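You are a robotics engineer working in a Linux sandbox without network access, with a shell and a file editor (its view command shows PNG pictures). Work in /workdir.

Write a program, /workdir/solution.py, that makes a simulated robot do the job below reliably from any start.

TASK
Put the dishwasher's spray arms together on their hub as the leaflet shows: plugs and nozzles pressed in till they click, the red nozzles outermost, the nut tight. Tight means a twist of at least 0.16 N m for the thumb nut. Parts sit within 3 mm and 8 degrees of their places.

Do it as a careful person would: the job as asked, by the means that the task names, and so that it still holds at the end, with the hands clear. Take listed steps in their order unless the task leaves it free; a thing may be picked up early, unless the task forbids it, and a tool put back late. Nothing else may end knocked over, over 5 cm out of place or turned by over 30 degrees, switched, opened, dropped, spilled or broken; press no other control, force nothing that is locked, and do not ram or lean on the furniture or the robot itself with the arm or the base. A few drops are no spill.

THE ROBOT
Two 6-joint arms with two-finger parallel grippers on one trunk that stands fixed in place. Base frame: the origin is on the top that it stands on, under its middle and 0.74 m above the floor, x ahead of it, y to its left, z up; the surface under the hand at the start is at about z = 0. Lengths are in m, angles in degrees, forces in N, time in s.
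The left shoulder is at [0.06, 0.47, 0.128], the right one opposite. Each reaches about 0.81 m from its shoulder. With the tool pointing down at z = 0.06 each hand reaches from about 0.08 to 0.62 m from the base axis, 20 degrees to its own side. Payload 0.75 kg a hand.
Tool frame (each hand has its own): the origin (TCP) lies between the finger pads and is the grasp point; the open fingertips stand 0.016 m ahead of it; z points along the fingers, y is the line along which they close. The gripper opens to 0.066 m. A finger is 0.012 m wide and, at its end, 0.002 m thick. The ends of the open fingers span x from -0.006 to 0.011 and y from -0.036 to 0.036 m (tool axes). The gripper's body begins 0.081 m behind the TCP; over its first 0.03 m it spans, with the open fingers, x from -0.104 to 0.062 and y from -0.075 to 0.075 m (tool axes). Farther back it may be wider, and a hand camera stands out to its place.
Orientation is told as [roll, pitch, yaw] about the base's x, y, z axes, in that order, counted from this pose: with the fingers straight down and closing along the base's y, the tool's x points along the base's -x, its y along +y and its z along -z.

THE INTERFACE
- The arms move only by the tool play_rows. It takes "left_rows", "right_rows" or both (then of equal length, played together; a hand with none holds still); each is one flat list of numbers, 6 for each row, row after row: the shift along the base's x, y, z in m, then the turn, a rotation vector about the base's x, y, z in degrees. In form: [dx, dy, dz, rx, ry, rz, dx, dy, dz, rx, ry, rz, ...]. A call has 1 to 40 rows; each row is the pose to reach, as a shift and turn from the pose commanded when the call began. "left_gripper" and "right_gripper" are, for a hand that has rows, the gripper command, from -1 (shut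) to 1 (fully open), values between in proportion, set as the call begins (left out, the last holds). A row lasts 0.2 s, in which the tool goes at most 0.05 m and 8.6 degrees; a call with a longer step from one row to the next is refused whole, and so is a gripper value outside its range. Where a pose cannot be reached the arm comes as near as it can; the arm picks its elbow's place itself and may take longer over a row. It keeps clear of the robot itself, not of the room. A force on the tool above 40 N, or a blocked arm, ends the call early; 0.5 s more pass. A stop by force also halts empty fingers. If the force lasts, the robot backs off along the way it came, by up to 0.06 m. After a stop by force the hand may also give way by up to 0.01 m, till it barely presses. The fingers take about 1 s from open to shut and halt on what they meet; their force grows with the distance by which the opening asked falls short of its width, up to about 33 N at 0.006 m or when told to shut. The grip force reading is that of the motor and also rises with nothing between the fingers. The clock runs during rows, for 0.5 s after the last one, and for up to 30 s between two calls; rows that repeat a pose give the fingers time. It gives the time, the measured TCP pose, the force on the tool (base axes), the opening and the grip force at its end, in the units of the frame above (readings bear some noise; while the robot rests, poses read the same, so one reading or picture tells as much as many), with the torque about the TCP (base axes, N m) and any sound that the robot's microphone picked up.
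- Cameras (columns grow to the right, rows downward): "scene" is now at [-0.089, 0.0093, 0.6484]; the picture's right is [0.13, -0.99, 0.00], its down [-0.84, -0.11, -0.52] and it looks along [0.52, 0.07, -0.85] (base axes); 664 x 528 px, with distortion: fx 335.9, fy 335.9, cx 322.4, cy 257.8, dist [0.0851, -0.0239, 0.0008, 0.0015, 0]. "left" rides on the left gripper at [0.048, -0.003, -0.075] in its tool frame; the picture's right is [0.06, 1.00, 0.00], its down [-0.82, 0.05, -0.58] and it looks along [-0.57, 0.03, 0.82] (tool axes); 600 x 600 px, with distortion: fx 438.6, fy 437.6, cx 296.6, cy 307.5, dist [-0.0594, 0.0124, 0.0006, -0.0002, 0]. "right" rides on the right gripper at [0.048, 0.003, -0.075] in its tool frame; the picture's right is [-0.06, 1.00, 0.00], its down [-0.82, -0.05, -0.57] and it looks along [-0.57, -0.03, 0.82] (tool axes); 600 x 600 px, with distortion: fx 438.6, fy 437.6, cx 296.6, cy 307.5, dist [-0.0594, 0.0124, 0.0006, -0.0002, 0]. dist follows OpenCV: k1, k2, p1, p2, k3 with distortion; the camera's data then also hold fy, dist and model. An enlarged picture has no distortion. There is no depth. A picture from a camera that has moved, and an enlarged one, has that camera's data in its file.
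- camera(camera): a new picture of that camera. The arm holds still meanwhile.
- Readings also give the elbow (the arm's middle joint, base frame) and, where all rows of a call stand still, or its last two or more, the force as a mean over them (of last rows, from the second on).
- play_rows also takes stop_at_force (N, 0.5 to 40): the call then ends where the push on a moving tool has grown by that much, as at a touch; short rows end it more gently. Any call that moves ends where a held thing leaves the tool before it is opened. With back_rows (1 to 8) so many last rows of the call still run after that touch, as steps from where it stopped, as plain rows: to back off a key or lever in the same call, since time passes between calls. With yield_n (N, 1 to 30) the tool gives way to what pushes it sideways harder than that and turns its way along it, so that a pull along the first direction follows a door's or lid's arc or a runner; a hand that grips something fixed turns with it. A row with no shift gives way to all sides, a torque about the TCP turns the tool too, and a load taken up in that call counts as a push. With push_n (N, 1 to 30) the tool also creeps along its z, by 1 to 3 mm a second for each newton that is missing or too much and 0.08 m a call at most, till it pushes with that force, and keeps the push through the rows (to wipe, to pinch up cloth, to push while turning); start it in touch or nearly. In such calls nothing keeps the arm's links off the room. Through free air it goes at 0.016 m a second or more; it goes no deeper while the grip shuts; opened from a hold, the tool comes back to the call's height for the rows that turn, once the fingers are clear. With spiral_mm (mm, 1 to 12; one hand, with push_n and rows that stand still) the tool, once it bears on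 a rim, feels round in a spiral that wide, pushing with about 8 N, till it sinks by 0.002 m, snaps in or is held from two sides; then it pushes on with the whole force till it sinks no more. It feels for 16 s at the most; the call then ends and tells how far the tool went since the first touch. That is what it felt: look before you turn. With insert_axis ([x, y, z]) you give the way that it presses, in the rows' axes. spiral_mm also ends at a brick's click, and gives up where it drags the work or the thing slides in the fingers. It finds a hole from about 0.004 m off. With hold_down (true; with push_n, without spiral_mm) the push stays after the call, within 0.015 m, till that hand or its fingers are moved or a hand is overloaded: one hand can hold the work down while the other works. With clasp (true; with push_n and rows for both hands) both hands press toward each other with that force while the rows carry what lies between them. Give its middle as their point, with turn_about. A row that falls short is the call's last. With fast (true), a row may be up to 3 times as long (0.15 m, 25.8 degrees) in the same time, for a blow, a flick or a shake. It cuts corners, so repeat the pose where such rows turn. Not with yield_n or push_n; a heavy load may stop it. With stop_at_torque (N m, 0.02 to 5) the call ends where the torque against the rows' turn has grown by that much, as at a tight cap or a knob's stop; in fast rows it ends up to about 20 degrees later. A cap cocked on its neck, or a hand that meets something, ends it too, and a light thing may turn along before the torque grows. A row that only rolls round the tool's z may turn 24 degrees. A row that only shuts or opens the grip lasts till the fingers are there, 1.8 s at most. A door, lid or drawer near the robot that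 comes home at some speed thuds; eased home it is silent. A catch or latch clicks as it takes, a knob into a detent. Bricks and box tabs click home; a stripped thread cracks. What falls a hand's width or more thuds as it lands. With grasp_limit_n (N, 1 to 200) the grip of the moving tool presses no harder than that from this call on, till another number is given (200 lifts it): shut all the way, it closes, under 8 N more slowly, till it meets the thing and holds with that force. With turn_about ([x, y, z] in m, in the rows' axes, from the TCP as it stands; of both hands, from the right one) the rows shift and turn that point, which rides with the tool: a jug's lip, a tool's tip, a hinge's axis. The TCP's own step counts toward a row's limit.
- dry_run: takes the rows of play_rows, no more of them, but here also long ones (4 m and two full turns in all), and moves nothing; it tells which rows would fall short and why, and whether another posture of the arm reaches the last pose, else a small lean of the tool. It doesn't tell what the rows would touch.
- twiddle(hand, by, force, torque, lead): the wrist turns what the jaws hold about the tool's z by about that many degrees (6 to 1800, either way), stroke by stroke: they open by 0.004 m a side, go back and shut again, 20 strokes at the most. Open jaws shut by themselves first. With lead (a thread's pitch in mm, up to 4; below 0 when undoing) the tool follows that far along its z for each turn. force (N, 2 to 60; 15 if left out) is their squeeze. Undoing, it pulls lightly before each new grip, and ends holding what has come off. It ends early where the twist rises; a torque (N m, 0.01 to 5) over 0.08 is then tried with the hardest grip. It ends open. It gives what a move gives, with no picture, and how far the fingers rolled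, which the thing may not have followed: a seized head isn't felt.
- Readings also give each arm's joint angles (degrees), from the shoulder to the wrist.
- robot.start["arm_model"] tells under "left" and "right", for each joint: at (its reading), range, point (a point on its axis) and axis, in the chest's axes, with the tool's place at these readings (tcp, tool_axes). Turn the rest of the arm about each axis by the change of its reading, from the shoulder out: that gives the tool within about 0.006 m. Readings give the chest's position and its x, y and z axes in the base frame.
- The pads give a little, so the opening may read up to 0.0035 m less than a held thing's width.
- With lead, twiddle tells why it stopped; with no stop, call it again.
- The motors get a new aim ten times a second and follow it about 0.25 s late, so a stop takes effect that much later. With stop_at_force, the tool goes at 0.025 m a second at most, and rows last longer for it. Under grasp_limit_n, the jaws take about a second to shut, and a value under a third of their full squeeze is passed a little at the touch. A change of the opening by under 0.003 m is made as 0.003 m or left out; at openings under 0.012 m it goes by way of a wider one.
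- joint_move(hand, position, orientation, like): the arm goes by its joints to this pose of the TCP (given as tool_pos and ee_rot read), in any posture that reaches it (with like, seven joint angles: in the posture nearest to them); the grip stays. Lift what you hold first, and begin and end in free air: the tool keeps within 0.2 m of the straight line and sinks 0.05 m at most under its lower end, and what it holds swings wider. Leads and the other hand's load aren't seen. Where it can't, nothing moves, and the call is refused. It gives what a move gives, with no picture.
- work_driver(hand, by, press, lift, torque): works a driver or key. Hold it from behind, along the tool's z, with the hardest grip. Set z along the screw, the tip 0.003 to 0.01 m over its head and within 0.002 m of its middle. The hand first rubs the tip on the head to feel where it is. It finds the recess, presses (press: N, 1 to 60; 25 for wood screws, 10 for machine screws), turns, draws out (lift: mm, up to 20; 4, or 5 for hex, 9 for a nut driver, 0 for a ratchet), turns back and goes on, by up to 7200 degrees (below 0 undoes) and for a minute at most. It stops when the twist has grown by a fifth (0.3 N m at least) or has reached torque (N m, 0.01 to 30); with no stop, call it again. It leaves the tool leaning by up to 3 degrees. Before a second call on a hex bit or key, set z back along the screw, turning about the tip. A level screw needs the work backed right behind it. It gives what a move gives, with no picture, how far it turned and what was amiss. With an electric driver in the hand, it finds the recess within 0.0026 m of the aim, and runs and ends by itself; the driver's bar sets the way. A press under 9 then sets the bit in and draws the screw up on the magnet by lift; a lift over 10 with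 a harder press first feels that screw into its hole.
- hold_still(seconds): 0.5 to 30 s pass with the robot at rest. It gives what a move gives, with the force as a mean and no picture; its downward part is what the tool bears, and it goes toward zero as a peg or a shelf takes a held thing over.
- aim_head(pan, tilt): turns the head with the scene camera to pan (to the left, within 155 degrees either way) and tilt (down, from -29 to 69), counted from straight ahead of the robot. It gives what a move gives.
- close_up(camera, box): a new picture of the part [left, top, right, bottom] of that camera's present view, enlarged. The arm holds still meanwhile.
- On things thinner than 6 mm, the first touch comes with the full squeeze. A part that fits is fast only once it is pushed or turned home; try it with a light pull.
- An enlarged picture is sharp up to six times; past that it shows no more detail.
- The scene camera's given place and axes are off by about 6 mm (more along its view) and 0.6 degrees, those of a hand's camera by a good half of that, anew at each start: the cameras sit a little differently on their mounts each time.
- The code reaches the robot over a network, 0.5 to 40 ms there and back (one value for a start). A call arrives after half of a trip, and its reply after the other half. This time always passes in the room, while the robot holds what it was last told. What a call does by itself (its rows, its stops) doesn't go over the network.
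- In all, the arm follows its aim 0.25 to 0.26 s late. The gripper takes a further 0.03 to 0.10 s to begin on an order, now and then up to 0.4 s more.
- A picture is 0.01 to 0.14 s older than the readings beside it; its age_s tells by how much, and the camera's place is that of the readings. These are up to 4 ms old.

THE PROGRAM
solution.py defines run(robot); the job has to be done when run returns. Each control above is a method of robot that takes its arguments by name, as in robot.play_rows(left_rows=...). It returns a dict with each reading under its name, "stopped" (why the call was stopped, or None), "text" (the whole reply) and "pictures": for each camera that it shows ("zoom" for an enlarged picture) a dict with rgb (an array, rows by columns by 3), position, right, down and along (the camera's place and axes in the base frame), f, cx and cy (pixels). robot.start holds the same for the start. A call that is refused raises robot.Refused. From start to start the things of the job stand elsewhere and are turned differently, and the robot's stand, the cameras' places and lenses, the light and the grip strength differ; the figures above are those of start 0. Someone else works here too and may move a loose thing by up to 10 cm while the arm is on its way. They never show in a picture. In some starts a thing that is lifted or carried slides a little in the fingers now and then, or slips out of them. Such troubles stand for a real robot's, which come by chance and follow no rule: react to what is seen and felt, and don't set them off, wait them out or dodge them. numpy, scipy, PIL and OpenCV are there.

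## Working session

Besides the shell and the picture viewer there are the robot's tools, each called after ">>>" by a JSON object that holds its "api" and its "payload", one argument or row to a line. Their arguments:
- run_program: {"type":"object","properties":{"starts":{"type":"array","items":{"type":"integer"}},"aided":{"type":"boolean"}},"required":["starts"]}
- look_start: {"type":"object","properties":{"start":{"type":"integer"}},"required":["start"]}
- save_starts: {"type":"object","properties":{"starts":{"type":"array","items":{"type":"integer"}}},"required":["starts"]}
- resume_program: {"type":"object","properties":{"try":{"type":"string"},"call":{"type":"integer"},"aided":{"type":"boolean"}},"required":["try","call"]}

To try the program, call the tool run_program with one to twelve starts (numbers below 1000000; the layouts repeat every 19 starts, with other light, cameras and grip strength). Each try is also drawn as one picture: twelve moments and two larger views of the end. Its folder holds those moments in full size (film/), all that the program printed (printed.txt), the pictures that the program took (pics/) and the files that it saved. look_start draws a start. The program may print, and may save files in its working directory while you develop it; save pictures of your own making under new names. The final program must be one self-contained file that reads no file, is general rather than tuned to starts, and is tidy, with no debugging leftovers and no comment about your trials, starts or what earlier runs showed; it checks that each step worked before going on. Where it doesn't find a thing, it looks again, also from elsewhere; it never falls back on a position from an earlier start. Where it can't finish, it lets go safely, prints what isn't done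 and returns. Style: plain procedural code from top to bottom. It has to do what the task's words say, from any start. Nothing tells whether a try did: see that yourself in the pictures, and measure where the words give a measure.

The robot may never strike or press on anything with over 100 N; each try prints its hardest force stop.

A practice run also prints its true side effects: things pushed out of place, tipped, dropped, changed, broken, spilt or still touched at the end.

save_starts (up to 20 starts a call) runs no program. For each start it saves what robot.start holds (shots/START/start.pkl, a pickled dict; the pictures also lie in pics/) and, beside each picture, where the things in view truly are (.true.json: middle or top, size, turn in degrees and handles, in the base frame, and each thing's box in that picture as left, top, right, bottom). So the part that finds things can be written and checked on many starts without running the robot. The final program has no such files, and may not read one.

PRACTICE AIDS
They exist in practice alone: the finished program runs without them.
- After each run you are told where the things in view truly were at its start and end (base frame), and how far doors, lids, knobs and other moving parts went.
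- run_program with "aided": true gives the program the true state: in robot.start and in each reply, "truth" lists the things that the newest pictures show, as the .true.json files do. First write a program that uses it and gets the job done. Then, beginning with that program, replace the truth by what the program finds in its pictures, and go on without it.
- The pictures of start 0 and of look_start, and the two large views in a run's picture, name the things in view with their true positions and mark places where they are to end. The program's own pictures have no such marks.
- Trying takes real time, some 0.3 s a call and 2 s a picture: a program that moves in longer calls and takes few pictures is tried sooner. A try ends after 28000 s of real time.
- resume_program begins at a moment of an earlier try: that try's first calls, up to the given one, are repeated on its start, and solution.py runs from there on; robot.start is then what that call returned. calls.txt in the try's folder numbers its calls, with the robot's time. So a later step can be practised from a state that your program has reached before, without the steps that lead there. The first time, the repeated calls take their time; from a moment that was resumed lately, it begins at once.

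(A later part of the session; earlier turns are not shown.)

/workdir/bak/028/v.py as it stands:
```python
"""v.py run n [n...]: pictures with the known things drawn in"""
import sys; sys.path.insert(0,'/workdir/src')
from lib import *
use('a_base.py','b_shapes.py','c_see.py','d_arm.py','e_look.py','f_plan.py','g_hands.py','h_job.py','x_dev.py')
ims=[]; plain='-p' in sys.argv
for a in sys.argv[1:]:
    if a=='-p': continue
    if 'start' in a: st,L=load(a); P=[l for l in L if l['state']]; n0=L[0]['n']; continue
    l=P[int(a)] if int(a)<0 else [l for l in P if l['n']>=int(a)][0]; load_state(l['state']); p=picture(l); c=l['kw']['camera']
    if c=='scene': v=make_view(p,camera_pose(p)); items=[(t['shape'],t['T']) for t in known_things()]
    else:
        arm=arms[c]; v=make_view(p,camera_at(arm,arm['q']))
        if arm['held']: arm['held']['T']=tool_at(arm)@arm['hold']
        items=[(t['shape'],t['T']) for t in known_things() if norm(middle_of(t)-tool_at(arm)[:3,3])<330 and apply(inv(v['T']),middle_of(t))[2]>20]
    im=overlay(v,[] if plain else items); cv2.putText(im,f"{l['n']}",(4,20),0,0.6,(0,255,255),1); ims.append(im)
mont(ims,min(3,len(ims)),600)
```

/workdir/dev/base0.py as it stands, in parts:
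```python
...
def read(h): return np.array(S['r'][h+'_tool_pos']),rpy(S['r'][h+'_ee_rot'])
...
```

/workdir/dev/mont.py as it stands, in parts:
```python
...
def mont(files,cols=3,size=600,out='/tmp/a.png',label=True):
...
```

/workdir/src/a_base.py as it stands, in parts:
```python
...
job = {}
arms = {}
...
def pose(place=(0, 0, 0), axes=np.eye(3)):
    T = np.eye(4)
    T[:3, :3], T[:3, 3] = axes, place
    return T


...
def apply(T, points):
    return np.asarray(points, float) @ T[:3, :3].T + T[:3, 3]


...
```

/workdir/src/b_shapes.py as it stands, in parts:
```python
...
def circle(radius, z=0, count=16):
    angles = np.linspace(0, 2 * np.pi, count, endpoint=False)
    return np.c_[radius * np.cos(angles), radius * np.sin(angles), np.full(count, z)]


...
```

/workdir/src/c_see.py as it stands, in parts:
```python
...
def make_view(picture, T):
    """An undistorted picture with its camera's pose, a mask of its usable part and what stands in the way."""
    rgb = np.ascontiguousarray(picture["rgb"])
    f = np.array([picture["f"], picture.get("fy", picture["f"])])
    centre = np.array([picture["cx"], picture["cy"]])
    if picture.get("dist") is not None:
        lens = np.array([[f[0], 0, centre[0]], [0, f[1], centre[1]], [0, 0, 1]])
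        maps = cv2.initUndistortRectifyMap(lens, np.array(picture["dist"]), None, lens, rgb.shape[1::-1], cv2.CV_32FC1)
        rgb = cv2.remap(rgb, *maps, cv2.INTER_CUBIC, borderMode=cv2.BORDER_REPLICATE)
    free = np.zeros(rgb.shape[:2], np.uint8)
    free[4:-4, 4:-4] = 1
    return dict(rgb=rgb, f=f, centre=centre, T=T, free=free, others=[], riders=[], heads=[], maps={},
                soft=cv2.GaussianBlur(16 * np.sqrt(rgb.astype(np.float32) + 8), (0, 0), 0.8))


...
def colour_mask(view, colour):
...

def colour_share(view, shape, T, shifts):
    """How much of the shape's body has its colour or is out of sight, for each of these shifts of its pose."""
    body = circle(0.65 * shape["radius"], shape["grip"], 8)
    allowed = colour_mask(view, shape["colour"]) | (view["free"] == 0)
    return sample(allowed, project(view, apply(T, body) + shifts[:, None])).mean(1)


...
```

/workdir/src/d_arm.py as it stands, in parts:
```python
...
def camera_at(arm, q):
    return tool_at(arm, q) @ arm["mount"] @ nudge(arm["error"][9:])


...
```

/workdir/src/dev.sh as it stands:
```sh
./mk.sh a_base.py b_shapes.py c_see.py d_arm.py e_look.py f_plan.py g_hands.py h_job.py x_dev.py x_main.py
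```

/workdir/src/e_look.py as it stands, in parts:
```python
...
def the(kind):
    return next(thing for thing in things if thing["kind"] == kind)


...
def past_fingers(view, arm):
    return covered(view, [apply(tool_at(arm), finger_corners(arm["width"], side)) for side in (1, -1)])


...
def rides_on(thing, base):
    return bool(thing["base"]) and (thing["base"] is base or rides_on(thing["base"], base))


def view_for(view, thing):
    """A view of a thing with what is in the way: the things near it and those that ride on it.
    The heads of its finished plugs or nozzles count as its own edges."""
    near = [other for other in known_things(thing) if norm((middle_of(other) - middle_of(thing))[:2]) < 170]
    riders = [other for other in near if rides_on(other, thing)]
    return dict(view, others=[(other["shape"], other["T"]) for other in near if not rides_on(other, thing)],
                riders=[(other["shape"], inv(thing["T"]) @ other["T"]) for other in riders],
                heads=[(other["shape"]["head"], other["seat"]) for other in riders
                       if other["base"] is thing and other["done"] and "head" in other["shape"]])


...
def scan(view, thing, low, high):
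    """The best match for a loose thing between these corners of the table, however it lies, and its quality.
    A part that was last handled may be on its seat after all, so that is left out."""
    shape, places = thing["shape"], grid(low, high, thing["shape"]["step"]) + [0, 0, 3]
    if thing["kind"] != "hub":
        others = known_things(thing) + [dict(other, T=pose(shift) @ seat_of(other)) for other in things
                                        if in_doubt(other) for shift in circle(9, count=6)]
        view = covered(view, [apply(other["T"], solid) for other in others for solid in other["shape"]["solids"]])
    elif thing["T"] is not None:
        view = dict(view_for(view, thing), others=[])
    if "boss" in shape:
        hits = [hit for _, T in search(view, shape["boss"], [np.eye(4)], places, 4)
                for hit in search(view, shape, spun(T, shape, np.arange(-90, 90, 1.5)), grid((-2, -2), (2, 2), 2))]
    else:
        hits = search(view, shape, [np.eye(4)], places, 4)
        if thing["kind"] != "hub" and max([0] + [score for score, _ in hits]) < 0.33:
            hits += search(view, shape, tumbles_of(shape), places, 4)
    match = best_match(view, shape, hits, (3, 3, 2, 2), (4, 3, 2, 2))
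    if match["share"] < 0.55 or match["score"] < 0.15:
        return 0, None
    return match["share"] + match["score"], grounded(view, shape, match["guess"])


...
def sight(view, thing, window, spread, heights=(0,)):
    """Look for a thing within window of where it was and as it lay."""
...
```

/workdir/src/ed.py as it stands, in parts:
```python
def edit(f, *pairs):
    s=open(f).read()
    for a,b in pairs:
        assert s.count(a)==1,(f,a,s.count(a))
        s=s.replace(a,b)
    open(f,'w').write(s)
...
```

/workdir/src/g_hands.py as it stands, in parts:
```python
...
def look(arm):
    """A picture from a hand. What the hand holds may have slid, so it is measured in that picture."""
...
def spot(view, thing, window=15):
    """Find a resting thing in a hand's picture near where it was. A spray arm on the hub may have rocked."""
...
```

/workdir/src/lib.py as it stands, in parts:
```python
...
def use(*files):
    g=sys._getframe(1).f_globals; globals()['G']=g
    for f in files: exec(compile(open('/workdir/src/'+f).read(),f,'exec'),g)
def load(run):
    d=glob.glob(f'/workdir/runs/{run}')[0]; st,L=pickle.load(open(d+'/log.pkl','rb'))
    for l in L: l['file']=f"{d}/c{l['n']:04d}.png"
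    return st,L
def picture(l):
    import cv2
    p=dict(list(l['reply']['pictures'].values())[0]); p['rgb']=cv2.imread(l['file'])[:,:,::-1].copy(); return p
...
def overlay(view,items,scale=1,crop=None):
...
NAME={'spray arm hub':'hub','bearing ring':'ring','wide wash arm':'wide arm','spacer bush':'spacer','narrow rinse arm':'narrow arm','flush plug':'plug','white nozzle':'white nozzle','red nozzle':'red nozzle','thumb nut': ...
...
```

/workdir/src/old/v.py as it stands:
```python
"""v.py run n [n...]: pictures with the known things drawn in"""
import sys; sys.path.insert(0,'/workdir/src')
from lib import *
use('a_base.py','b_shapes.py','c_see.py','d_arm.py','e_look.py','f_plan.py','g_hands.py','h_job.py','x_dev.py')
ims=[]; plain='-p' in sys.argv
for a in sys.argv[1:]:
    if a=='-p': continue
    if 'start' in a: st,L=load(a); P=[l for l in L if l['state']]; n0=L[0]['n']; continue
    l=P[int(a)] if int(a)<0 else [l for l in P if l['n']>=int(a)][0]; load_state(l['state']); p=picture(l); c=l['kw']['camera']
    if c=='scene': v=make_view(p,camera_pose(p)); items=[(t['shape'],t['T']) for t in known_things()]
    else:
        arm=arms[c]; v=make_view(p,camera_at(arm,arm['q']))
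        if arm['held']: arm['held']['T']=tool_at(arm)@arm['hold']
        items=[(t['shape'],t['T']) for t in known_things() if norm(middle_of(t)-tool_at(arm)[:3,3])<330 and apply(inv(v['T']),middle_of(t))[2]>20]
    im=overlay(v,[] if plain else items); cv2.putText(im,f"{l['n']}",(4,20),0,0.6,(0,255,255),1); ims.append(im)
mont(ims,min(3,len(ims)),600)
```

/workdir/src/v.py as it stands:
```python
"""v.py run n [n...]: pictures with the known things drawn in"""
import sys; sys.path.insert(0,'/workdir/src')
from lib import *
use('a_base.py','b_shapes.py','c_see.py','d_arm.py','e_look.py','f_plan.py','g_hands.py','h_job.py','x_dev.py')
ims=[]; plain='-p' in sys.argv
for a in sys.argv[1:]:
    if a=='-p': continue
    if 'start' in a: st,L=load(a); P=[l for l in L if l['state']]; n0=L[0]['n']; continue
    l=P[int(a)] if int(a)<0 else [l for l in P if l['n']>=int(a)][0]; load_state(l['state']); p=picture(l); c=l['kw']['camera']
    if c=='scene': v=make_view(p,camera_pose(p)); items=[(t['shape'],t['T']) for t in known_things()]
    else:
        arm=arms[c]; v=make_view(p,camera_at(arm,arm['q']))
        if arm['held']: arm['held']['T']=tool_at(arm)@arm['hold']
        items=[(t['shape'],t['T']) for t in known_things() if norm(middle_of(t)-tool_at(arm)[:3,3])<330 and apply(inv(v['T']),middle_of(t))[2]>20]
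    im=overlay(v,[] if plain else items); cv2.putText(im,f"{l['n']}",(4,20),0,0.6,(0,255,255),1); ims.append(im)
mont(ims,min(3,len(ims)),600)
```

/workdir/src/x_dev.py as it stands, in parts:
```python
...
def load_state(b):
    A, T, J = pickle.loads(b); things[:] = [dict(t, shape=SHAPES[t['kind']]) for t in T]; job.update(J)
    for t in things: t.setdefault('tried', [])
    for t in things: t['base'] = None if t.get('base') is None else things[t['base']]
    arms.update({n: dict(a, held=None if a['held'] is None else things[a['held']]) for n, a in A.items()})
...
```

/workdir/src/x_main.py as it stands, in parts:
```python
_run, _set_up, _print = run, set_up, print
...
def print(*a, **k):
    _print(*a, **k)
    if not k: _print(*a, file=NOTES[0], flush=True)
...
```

```bash
cd /workdir/src; cat > t31.py <<'E'
"""scan in hand pictures (hunts and tray views): true and false qualities"""
import sys; sys.path.insert(0,'/workdir/src')
from lib import *
use('a_base.py','b_shapes.py','c_see.py','d_arm.py','e_look.py','f_plan.py','g_hands.py','h_job.py','x_dev.py')
import re,time
for run_ in sys.argv[1:]:
    st,L=load(run_); byn={l['n']:l for l in L}; row=[]
    for m in list(re.finditer(r'\[(\d+)\] hunt ([a-z ]+) \[(.*?)\] ([\d.]+)',open(f'/workdir/runs/{run_}/notes.txt').read()))[:14]:
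        l=byn[int(m.group(1))]; load_state(l['state']); arm=arms[l['kw']['camera']]; th=[t for t in things if t['kind']==m.group(2) and t['T'] is None][0]
        v=past_fingers(make_view(picture(l),camera_at(arm,arm['q'])),arm); tg=np.array(m.group(3).split(),float)
        q,T=scan(v,th,tg[:2]-160,tg[:2]+160)
        if T is not None: row.append(f"{m.group(1)} {m.group(2)} old {m.group(4)} q{q:.2f} e{min([norm(1000*np.array(x['centre'])-apply(T,[0,0,12])) for x in l['reply']['truth'] if NAME.get(x['name'])==m.group(2)]+[999]):.0f}")
        elif float(m.group(4))>0: row.append(f"{m.group(1)} none, old {m.group(4)}")
    print(run_,row,flush=True)
E
grep -c hunt ../runs/026*/notes.txt | grep -v ":0"; python3 t31.py $(grep -l hunt ../runs/026*/notes.txt | cut -d/ -f3)
```

```text
../runs/026_start1/notes.txt:3
../runs/026_start11/notes.txt:10
026_start1 ['690 red nozzle old 0 q1.21 e142', '692 red nozzle old 0.94 q1.12 e135', '694 red nozzle old 1.12 q1.06 e380']
026_start11 []
```

```bash
cd /workdir/src; sed -n '/\[67[6-9]\]/,$p' ../runs/026_start1/notes.txt | cut -c1-150 | head -40; python3 v.py -p 026_start1 690 692 694
```

```text
    [676] spot narrow arm [ 0.46 -0.16 -0.34] [-0.08  0.04 -1.13] 0.98 45
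    [676] inspect red nozzle [-0.25  0.48  6.78 -2.95  3.9   0.  ] 0.86 69
    [679] settle 1 0.5 -0.56
    [681] press 8 [-1.45 -1.7  -0.6 ] [0.7, 1.2, 6.1] 0.0
    [682] press 12 [-1.5  -2.51 -1.97] [2.6, 5.0, 13.7] 0.0
    [683] press 16 [-2.33 -3.89 -2.66] [-1.6, -1.5, 16.3] 0.0
    [684] press 20 [-1.61 -3.24 -3.88] [-4.8, -5.3, 20.4] 0.0
    [685] ['heard: snap']
    [685] press 24 [-2.7  -5.31 -7.42] [2.4, 3.7, 24.4] 0.0
    [688] spot narrow arm [ 0.01 -0.21 -0.05] [-0.02 -0.02  0.29] 0.96 45
    [688] inspect red nozzle [-0.29  0.33  1.08 -2.08  0.06 -0.  ] 0.89 71
    [688] == red nozzle: call 688 t 1111.0
    [690] hunt red nozzle [ 200. -100.    0.] 0 None
    [692] hunt red nozzle [ 380. -130.    0.] 0.94 [312.5  -75.66   8.47]
    [694] hunt red nozzle [ 200. -300.    0.] 1.12 [ 168.91 -387.38    8.47]
    [694] grip red nozzle right 17.92 (np.float64(45.98641639548367), array([-27.43,  13.96, 130.61,  -5.17,  80.96, 153.16]))
    [696] spot red nozzle [ 24.92 -28.74   0.23] [ 0.02 -0.15 11.99] 0.32 12
Trying again, as the red nozzle is not where it was.
    [696] == trouble: call 696 t 1129.1
    [702] survey hub 0
    [702] turn narrow arm 0.0 0.2
    [702] turn wide arm 0.0 0.25
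    [702] survey red nozzle 0.99 [398.76  44.21   8.47] 90.0
    [702] grip red nozzle right 40 None
    [702] grip red nozzle left 8.3 (np.float64(44.0), array([  36.2 ,   35.88,   89.34,   54.61,   52.01, -101.81]))
    [704] spot red nozzle [-4.24  0.37 -0.43] [-0.23  0.06  0.51] 0.44 40
Trying again, as the red nozzle is not where it was.
    [704] == trouble: call 704 t 1145.8
    [710] survey hub 0
    [710] turn narrow arm 0.0 0.2
    [710] turn wide arm 0.0 0.26
    [710] survey red nozzle 1.02 [398.76  44.21   8.47] 90.0
    [710] grip red nozzle right 40 None
    [710] grip red nozzle left 8.3 (np.float64(44.0), array([  36.2 ,   35.88,   89.34,   54.61,   52.01, -101.81]))
    [712] spot red nozzle [-4.04  0.27 -0.72] [-0.21  0.06  0.47] 0.45 41
Trying again, as the red nozzle is not where it was.
    [712] == trouble: call 712 t 1161.5
    [718] survey hub 0
    [718] turn narrow arm -1.5 0.2
    [718] turn wide arm 0.0 0.25
```

View /tmp/a.png

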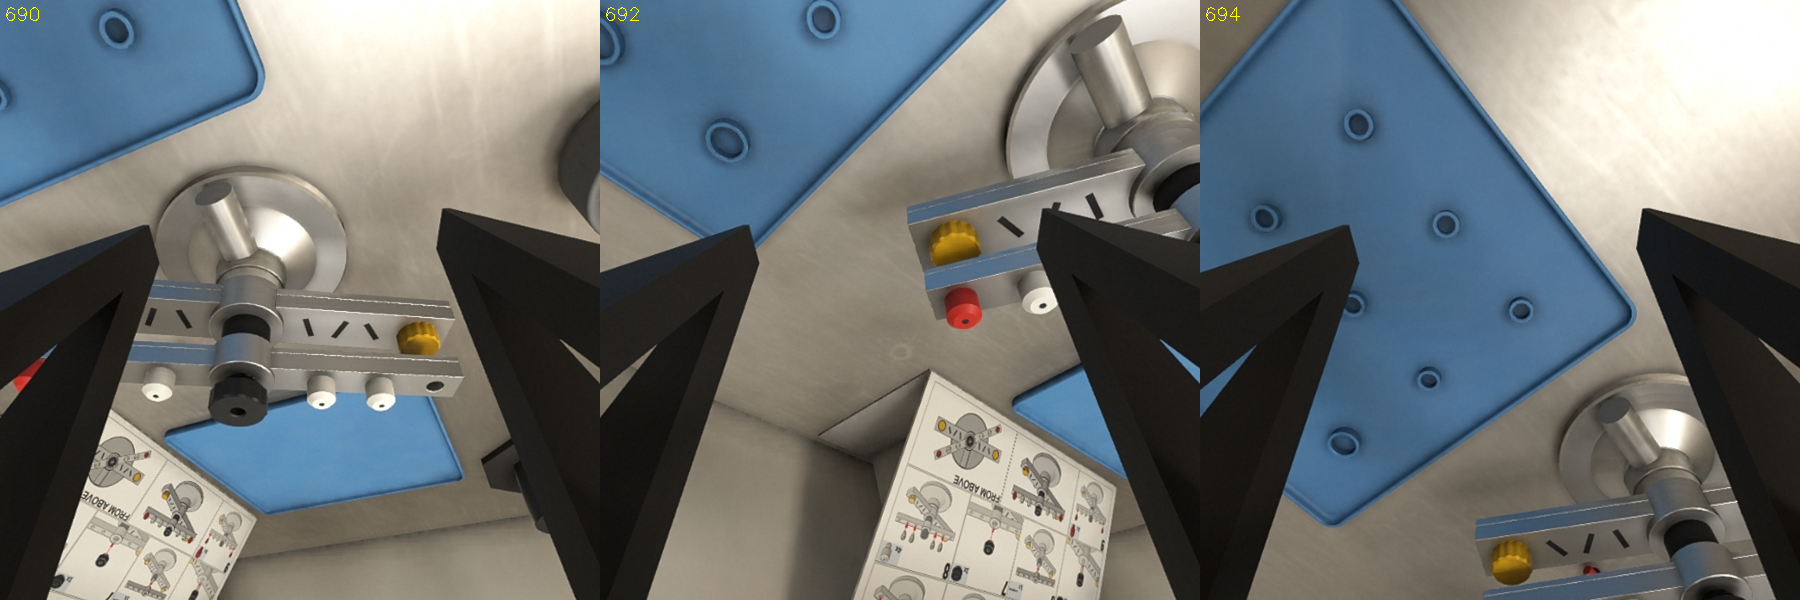

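```bash
cd /workdir/src; python3 - <<'E'
from ed import *
edit('c_see.py',('''def colour_share(view, shape, T, shifts):
    """How much of the shape's body has its colour or is out of sight, for each of these shifts of its pose."""
    body = circle(0.65 * shape["radius"], shape["grip"], 8)
    allowed = colour_mask(view, shape["colour"]) | (view["free"] == 0)
''','''def colour_share(view, shape, T, shifts):
    """How much of the shape's body may have its colour, for each of these shifts of its pose."""
    body = circle(0.65 * shape["radius"], shape["grip"], 8)
    allowed = np.where(view["free"], colour_mask(view, shape["colour"]), view["may hide"])
'''),('''    return dict(rgb=rgb, f=f, centre=centre, T=T, free=free, others=[], riders=[], heads=[], maps={},
                soft=cv2.GaussianBlur(16 * np.sqrt(rgb.astype(np.float32) + 8), (0, 0), 0.8))''','''    return dict(rgb=rgb, f=f, centre=centre, T=T, free=free, others=[], riders=[], heads=[], maps={}, lenient=False,
                soft=cv2.GaussianBlur(16 * np.sqrt(rgb.astype(np.float32) + 8), (0, 0), 0.8))'''),('view["may hide"]','view["lenient"]'),
('''    """How much of the shape's body may have its colour, for each of these shifts of its pose."""''','''    """How much of the shape's body has its colour, for each of these shifts of its pose.
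    A lenient view gives the benefit of the doubt to what is out of sight."""'''))
edit('e_look.py',('''    return dict(view, others=[(other["shape"], other["T"]) for other in near if not rides_on(other, thing)],
''','''    return dict(view, lenient=True,
                others=[(other["shape"], other["T"]) for other in near if not rides_on(other, thing)],
'''),('view = dict(view_for(view, thing), others=[])','view = dict(view_for(view, thing), others=[], lenient=False)'))
E
python3 t31.py 026_start1; cat > t32.py <<'E'
import sys; sys.path.insert(0,'/workdir/src')
from lib import *
use('a_base.py','b_shapes.py','c_see.py','d_arm.py','e_look.py','f_plan.py','g_hands.py','h_job.py','x_dev.py')
def note(*a): _print(*a)
run_=sys.argv[1]; st,L=load(run_); byn={l['n']:l for l in L}; ims=[]
for n in sys.argv[3:]:
    l=byn[int(n)]; load_state(l['state']); arm=arms[l['kw']['camera']]
    class R:
        def camera(s,camera): return {'pictures':{camera:picture(l)}}
    job['robot']=R(); v=look(arm); t=[t for t in things if t['kind']==sys.argv[2] and not t['done']] or [the(sys.argv[2])]; t=t[0]
    ims.append(overlay(view_for(v,t),[(t['shape'],t['T'])]))
    try: spot(v,t,25)
    except Trouble as e: print(e)
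    ims.append(overlay(view_for(v,t),[(t['shape'],t['T'])],3,2)); print([x for x in l['reply']['truth'] if NAME.get(x['name'])==t['kind']][-2:])
mont(ims,4,400)
E
python3 t32.py 026_start1 "red nozzle" 704
```

```text
026_start1 ['692 none, old 0.94', '694 none, old 1.12']Traceback (most recent call last):
  File "/workdir/src/t32.py", line 12, in <module>
    try: spot(v,t,25)
         ~~~~^^^^^^^^
  File "g_hands.py", line 46, in spot
    note("spot", thing["kind"], (match.get("T", thing["T"]) - thing["T"])[:3, 3], change_of(match.get("T", thing["T"]) @ inv(thing["T"]))[3:], match["share"], match.get("count"))
    ~~~~^^^^^^^^^^^^^^^^^^^^^^^^^^^^^^^^^^^^^^^^^^^^^^^^^^^^^^^^^^^^^^^^^^^^^^^^^^^^^^^^^^^^^^^^^^^^^^^^^^^^^^^^^^^^^^^^^^^^^^^^^^^^^^^^^^^^^^^^^^^^^^^^^^^^^^^^^^^^^^^^^^^^^^^^^^
  File "/workdir/src/t32.py", line 4, in note
    def note(*a): _print(*a)
                  ^^^^^^
NameError: name '_print' is not defined. Did you mean: 'print'?
```

View /tmp/a.png

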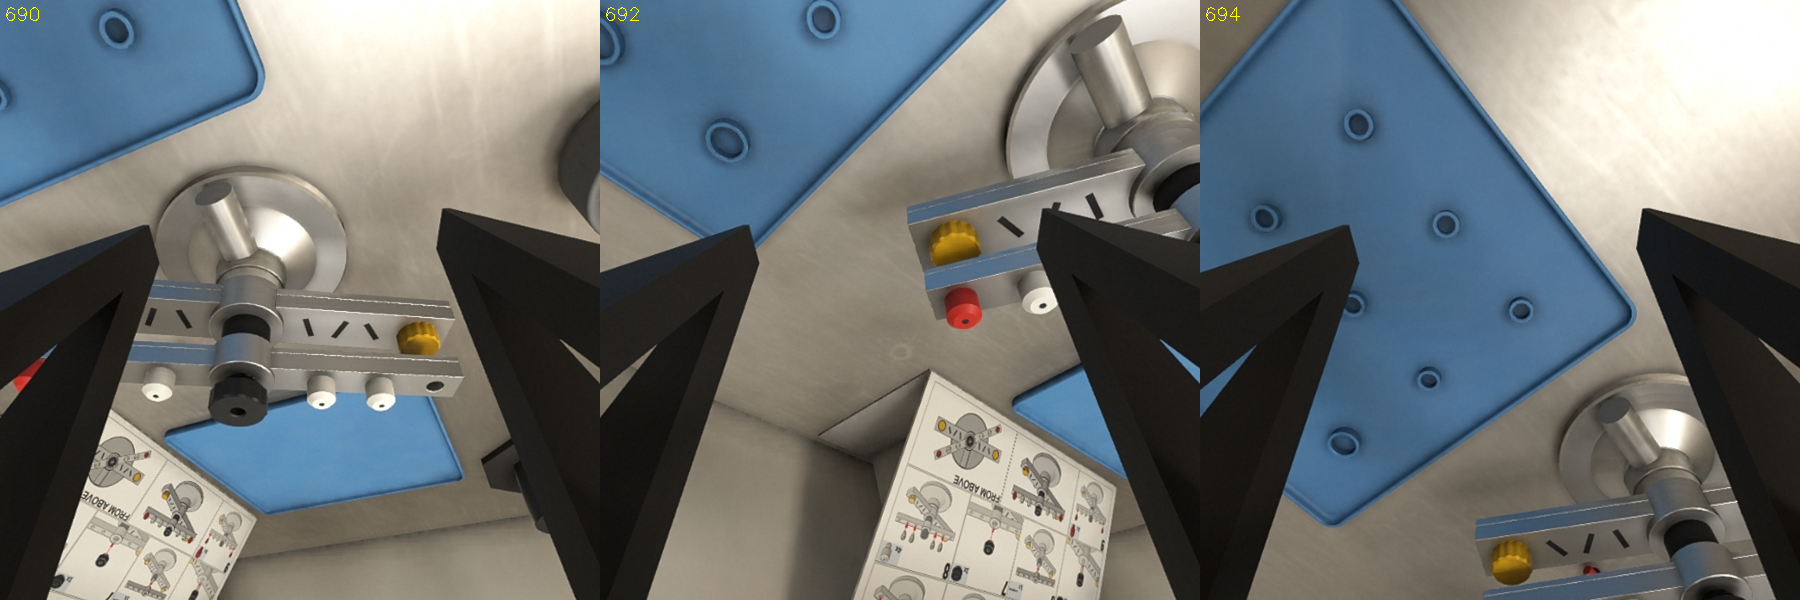

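```bash
cd /workdir/src; sed -i 's/_print(/print(/' t32.py; python3 t32.py 026_start1 "red nozzle" 704
```

```text
spot red nozzle [-2.   -0.3  -0.56] [-0.79  0.21  6.95] 0.945054945054945 86
[{'name': 'red nozzle', 'centre': [0.38, -0.087, 0.129], 'size': [0.017, 0.017, 0.025], 'yaw': -88.0, 'tilt': 2, 'foot_top_z': [0.116, 0.141]}, {'name': 'red nozzle', 'centre': [0.398, 0.052, 0.009], 'size': [0.017, 0.017, 0.025], 'yaw': -7.0, 'tilt': 90, 'foot_top_z': [-0.003, 0.021]}]
```

View /tmp/a.png

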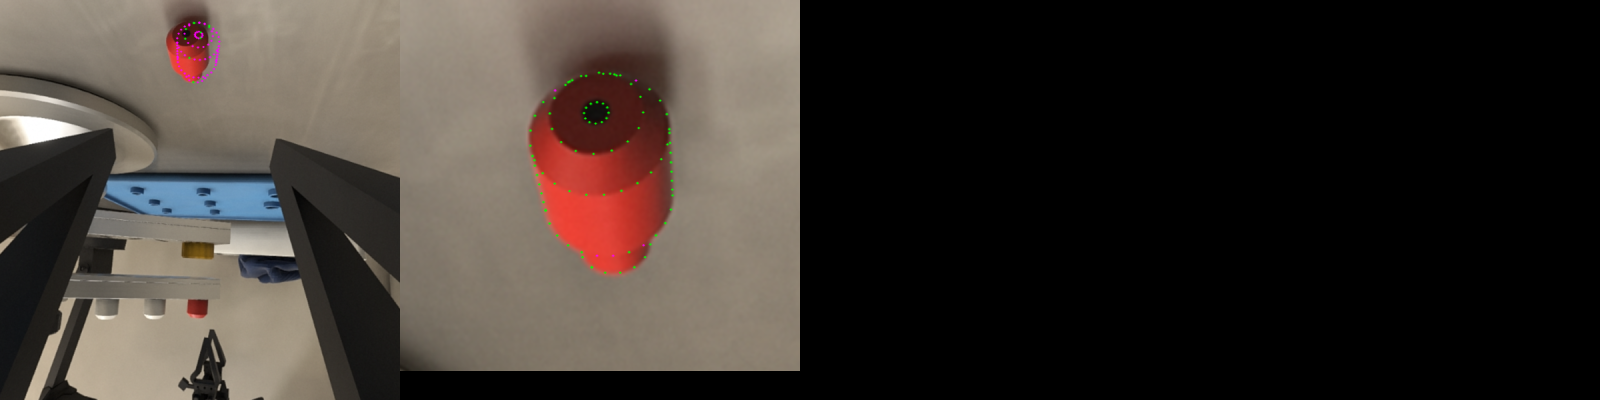

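```bash
cd /workdir/src; sh dev.sh; (python3 t28.py 026_start{1,5,4} > /tmp/s1.txt 2>&1 & python3 t28.py 026_start{6,9,11} > /tmp/s2.txt 2>&1; wait); cat /tmp/s1.txt /tmp/s2.txt | grep " q\|rror\|false \[[0-9]"; python3 -m pyflakes ../solution.py 2>&1 | head
```

```text
start1 | 649 | done | 12 | t | 2 | turn 2/0.23 | turn 0/0.31 | red nozzle q0.00 e-1
start1 | 699 | done | 13 | t | 1 | turn -2/0.25 | turn 0/0.30 | red nozzle q1.01 e8
start6 | 5 | done | 1 | t | 6 | red nozzle q1.05 e21
start6 | 463 | done | 9 | t | 2 | turn 0/0.27 | turn 0/0.27 | red nozzle q1.02 e21
start6 | 479 | done | 9 | t | 3 | turn 0/0.27 | turn 0/0.27 | red nozzle q1.01 e21
start6 | 618 | done | 12 | t | 1 | turn 0/0.23 | turn 0/0.28 | red nozzle q1.02 e21
start6 | 711 | done | 13 | t | 1 | hub q1.02 e12 | turn 0/0.25 | turn 0/0.31
start9 | 668 | done | 12 | t | 2 | turn 2/0.26 | turn 0/0.33 | red nozzle q0.00 e-1
python3.13: No module named pyflakes
```

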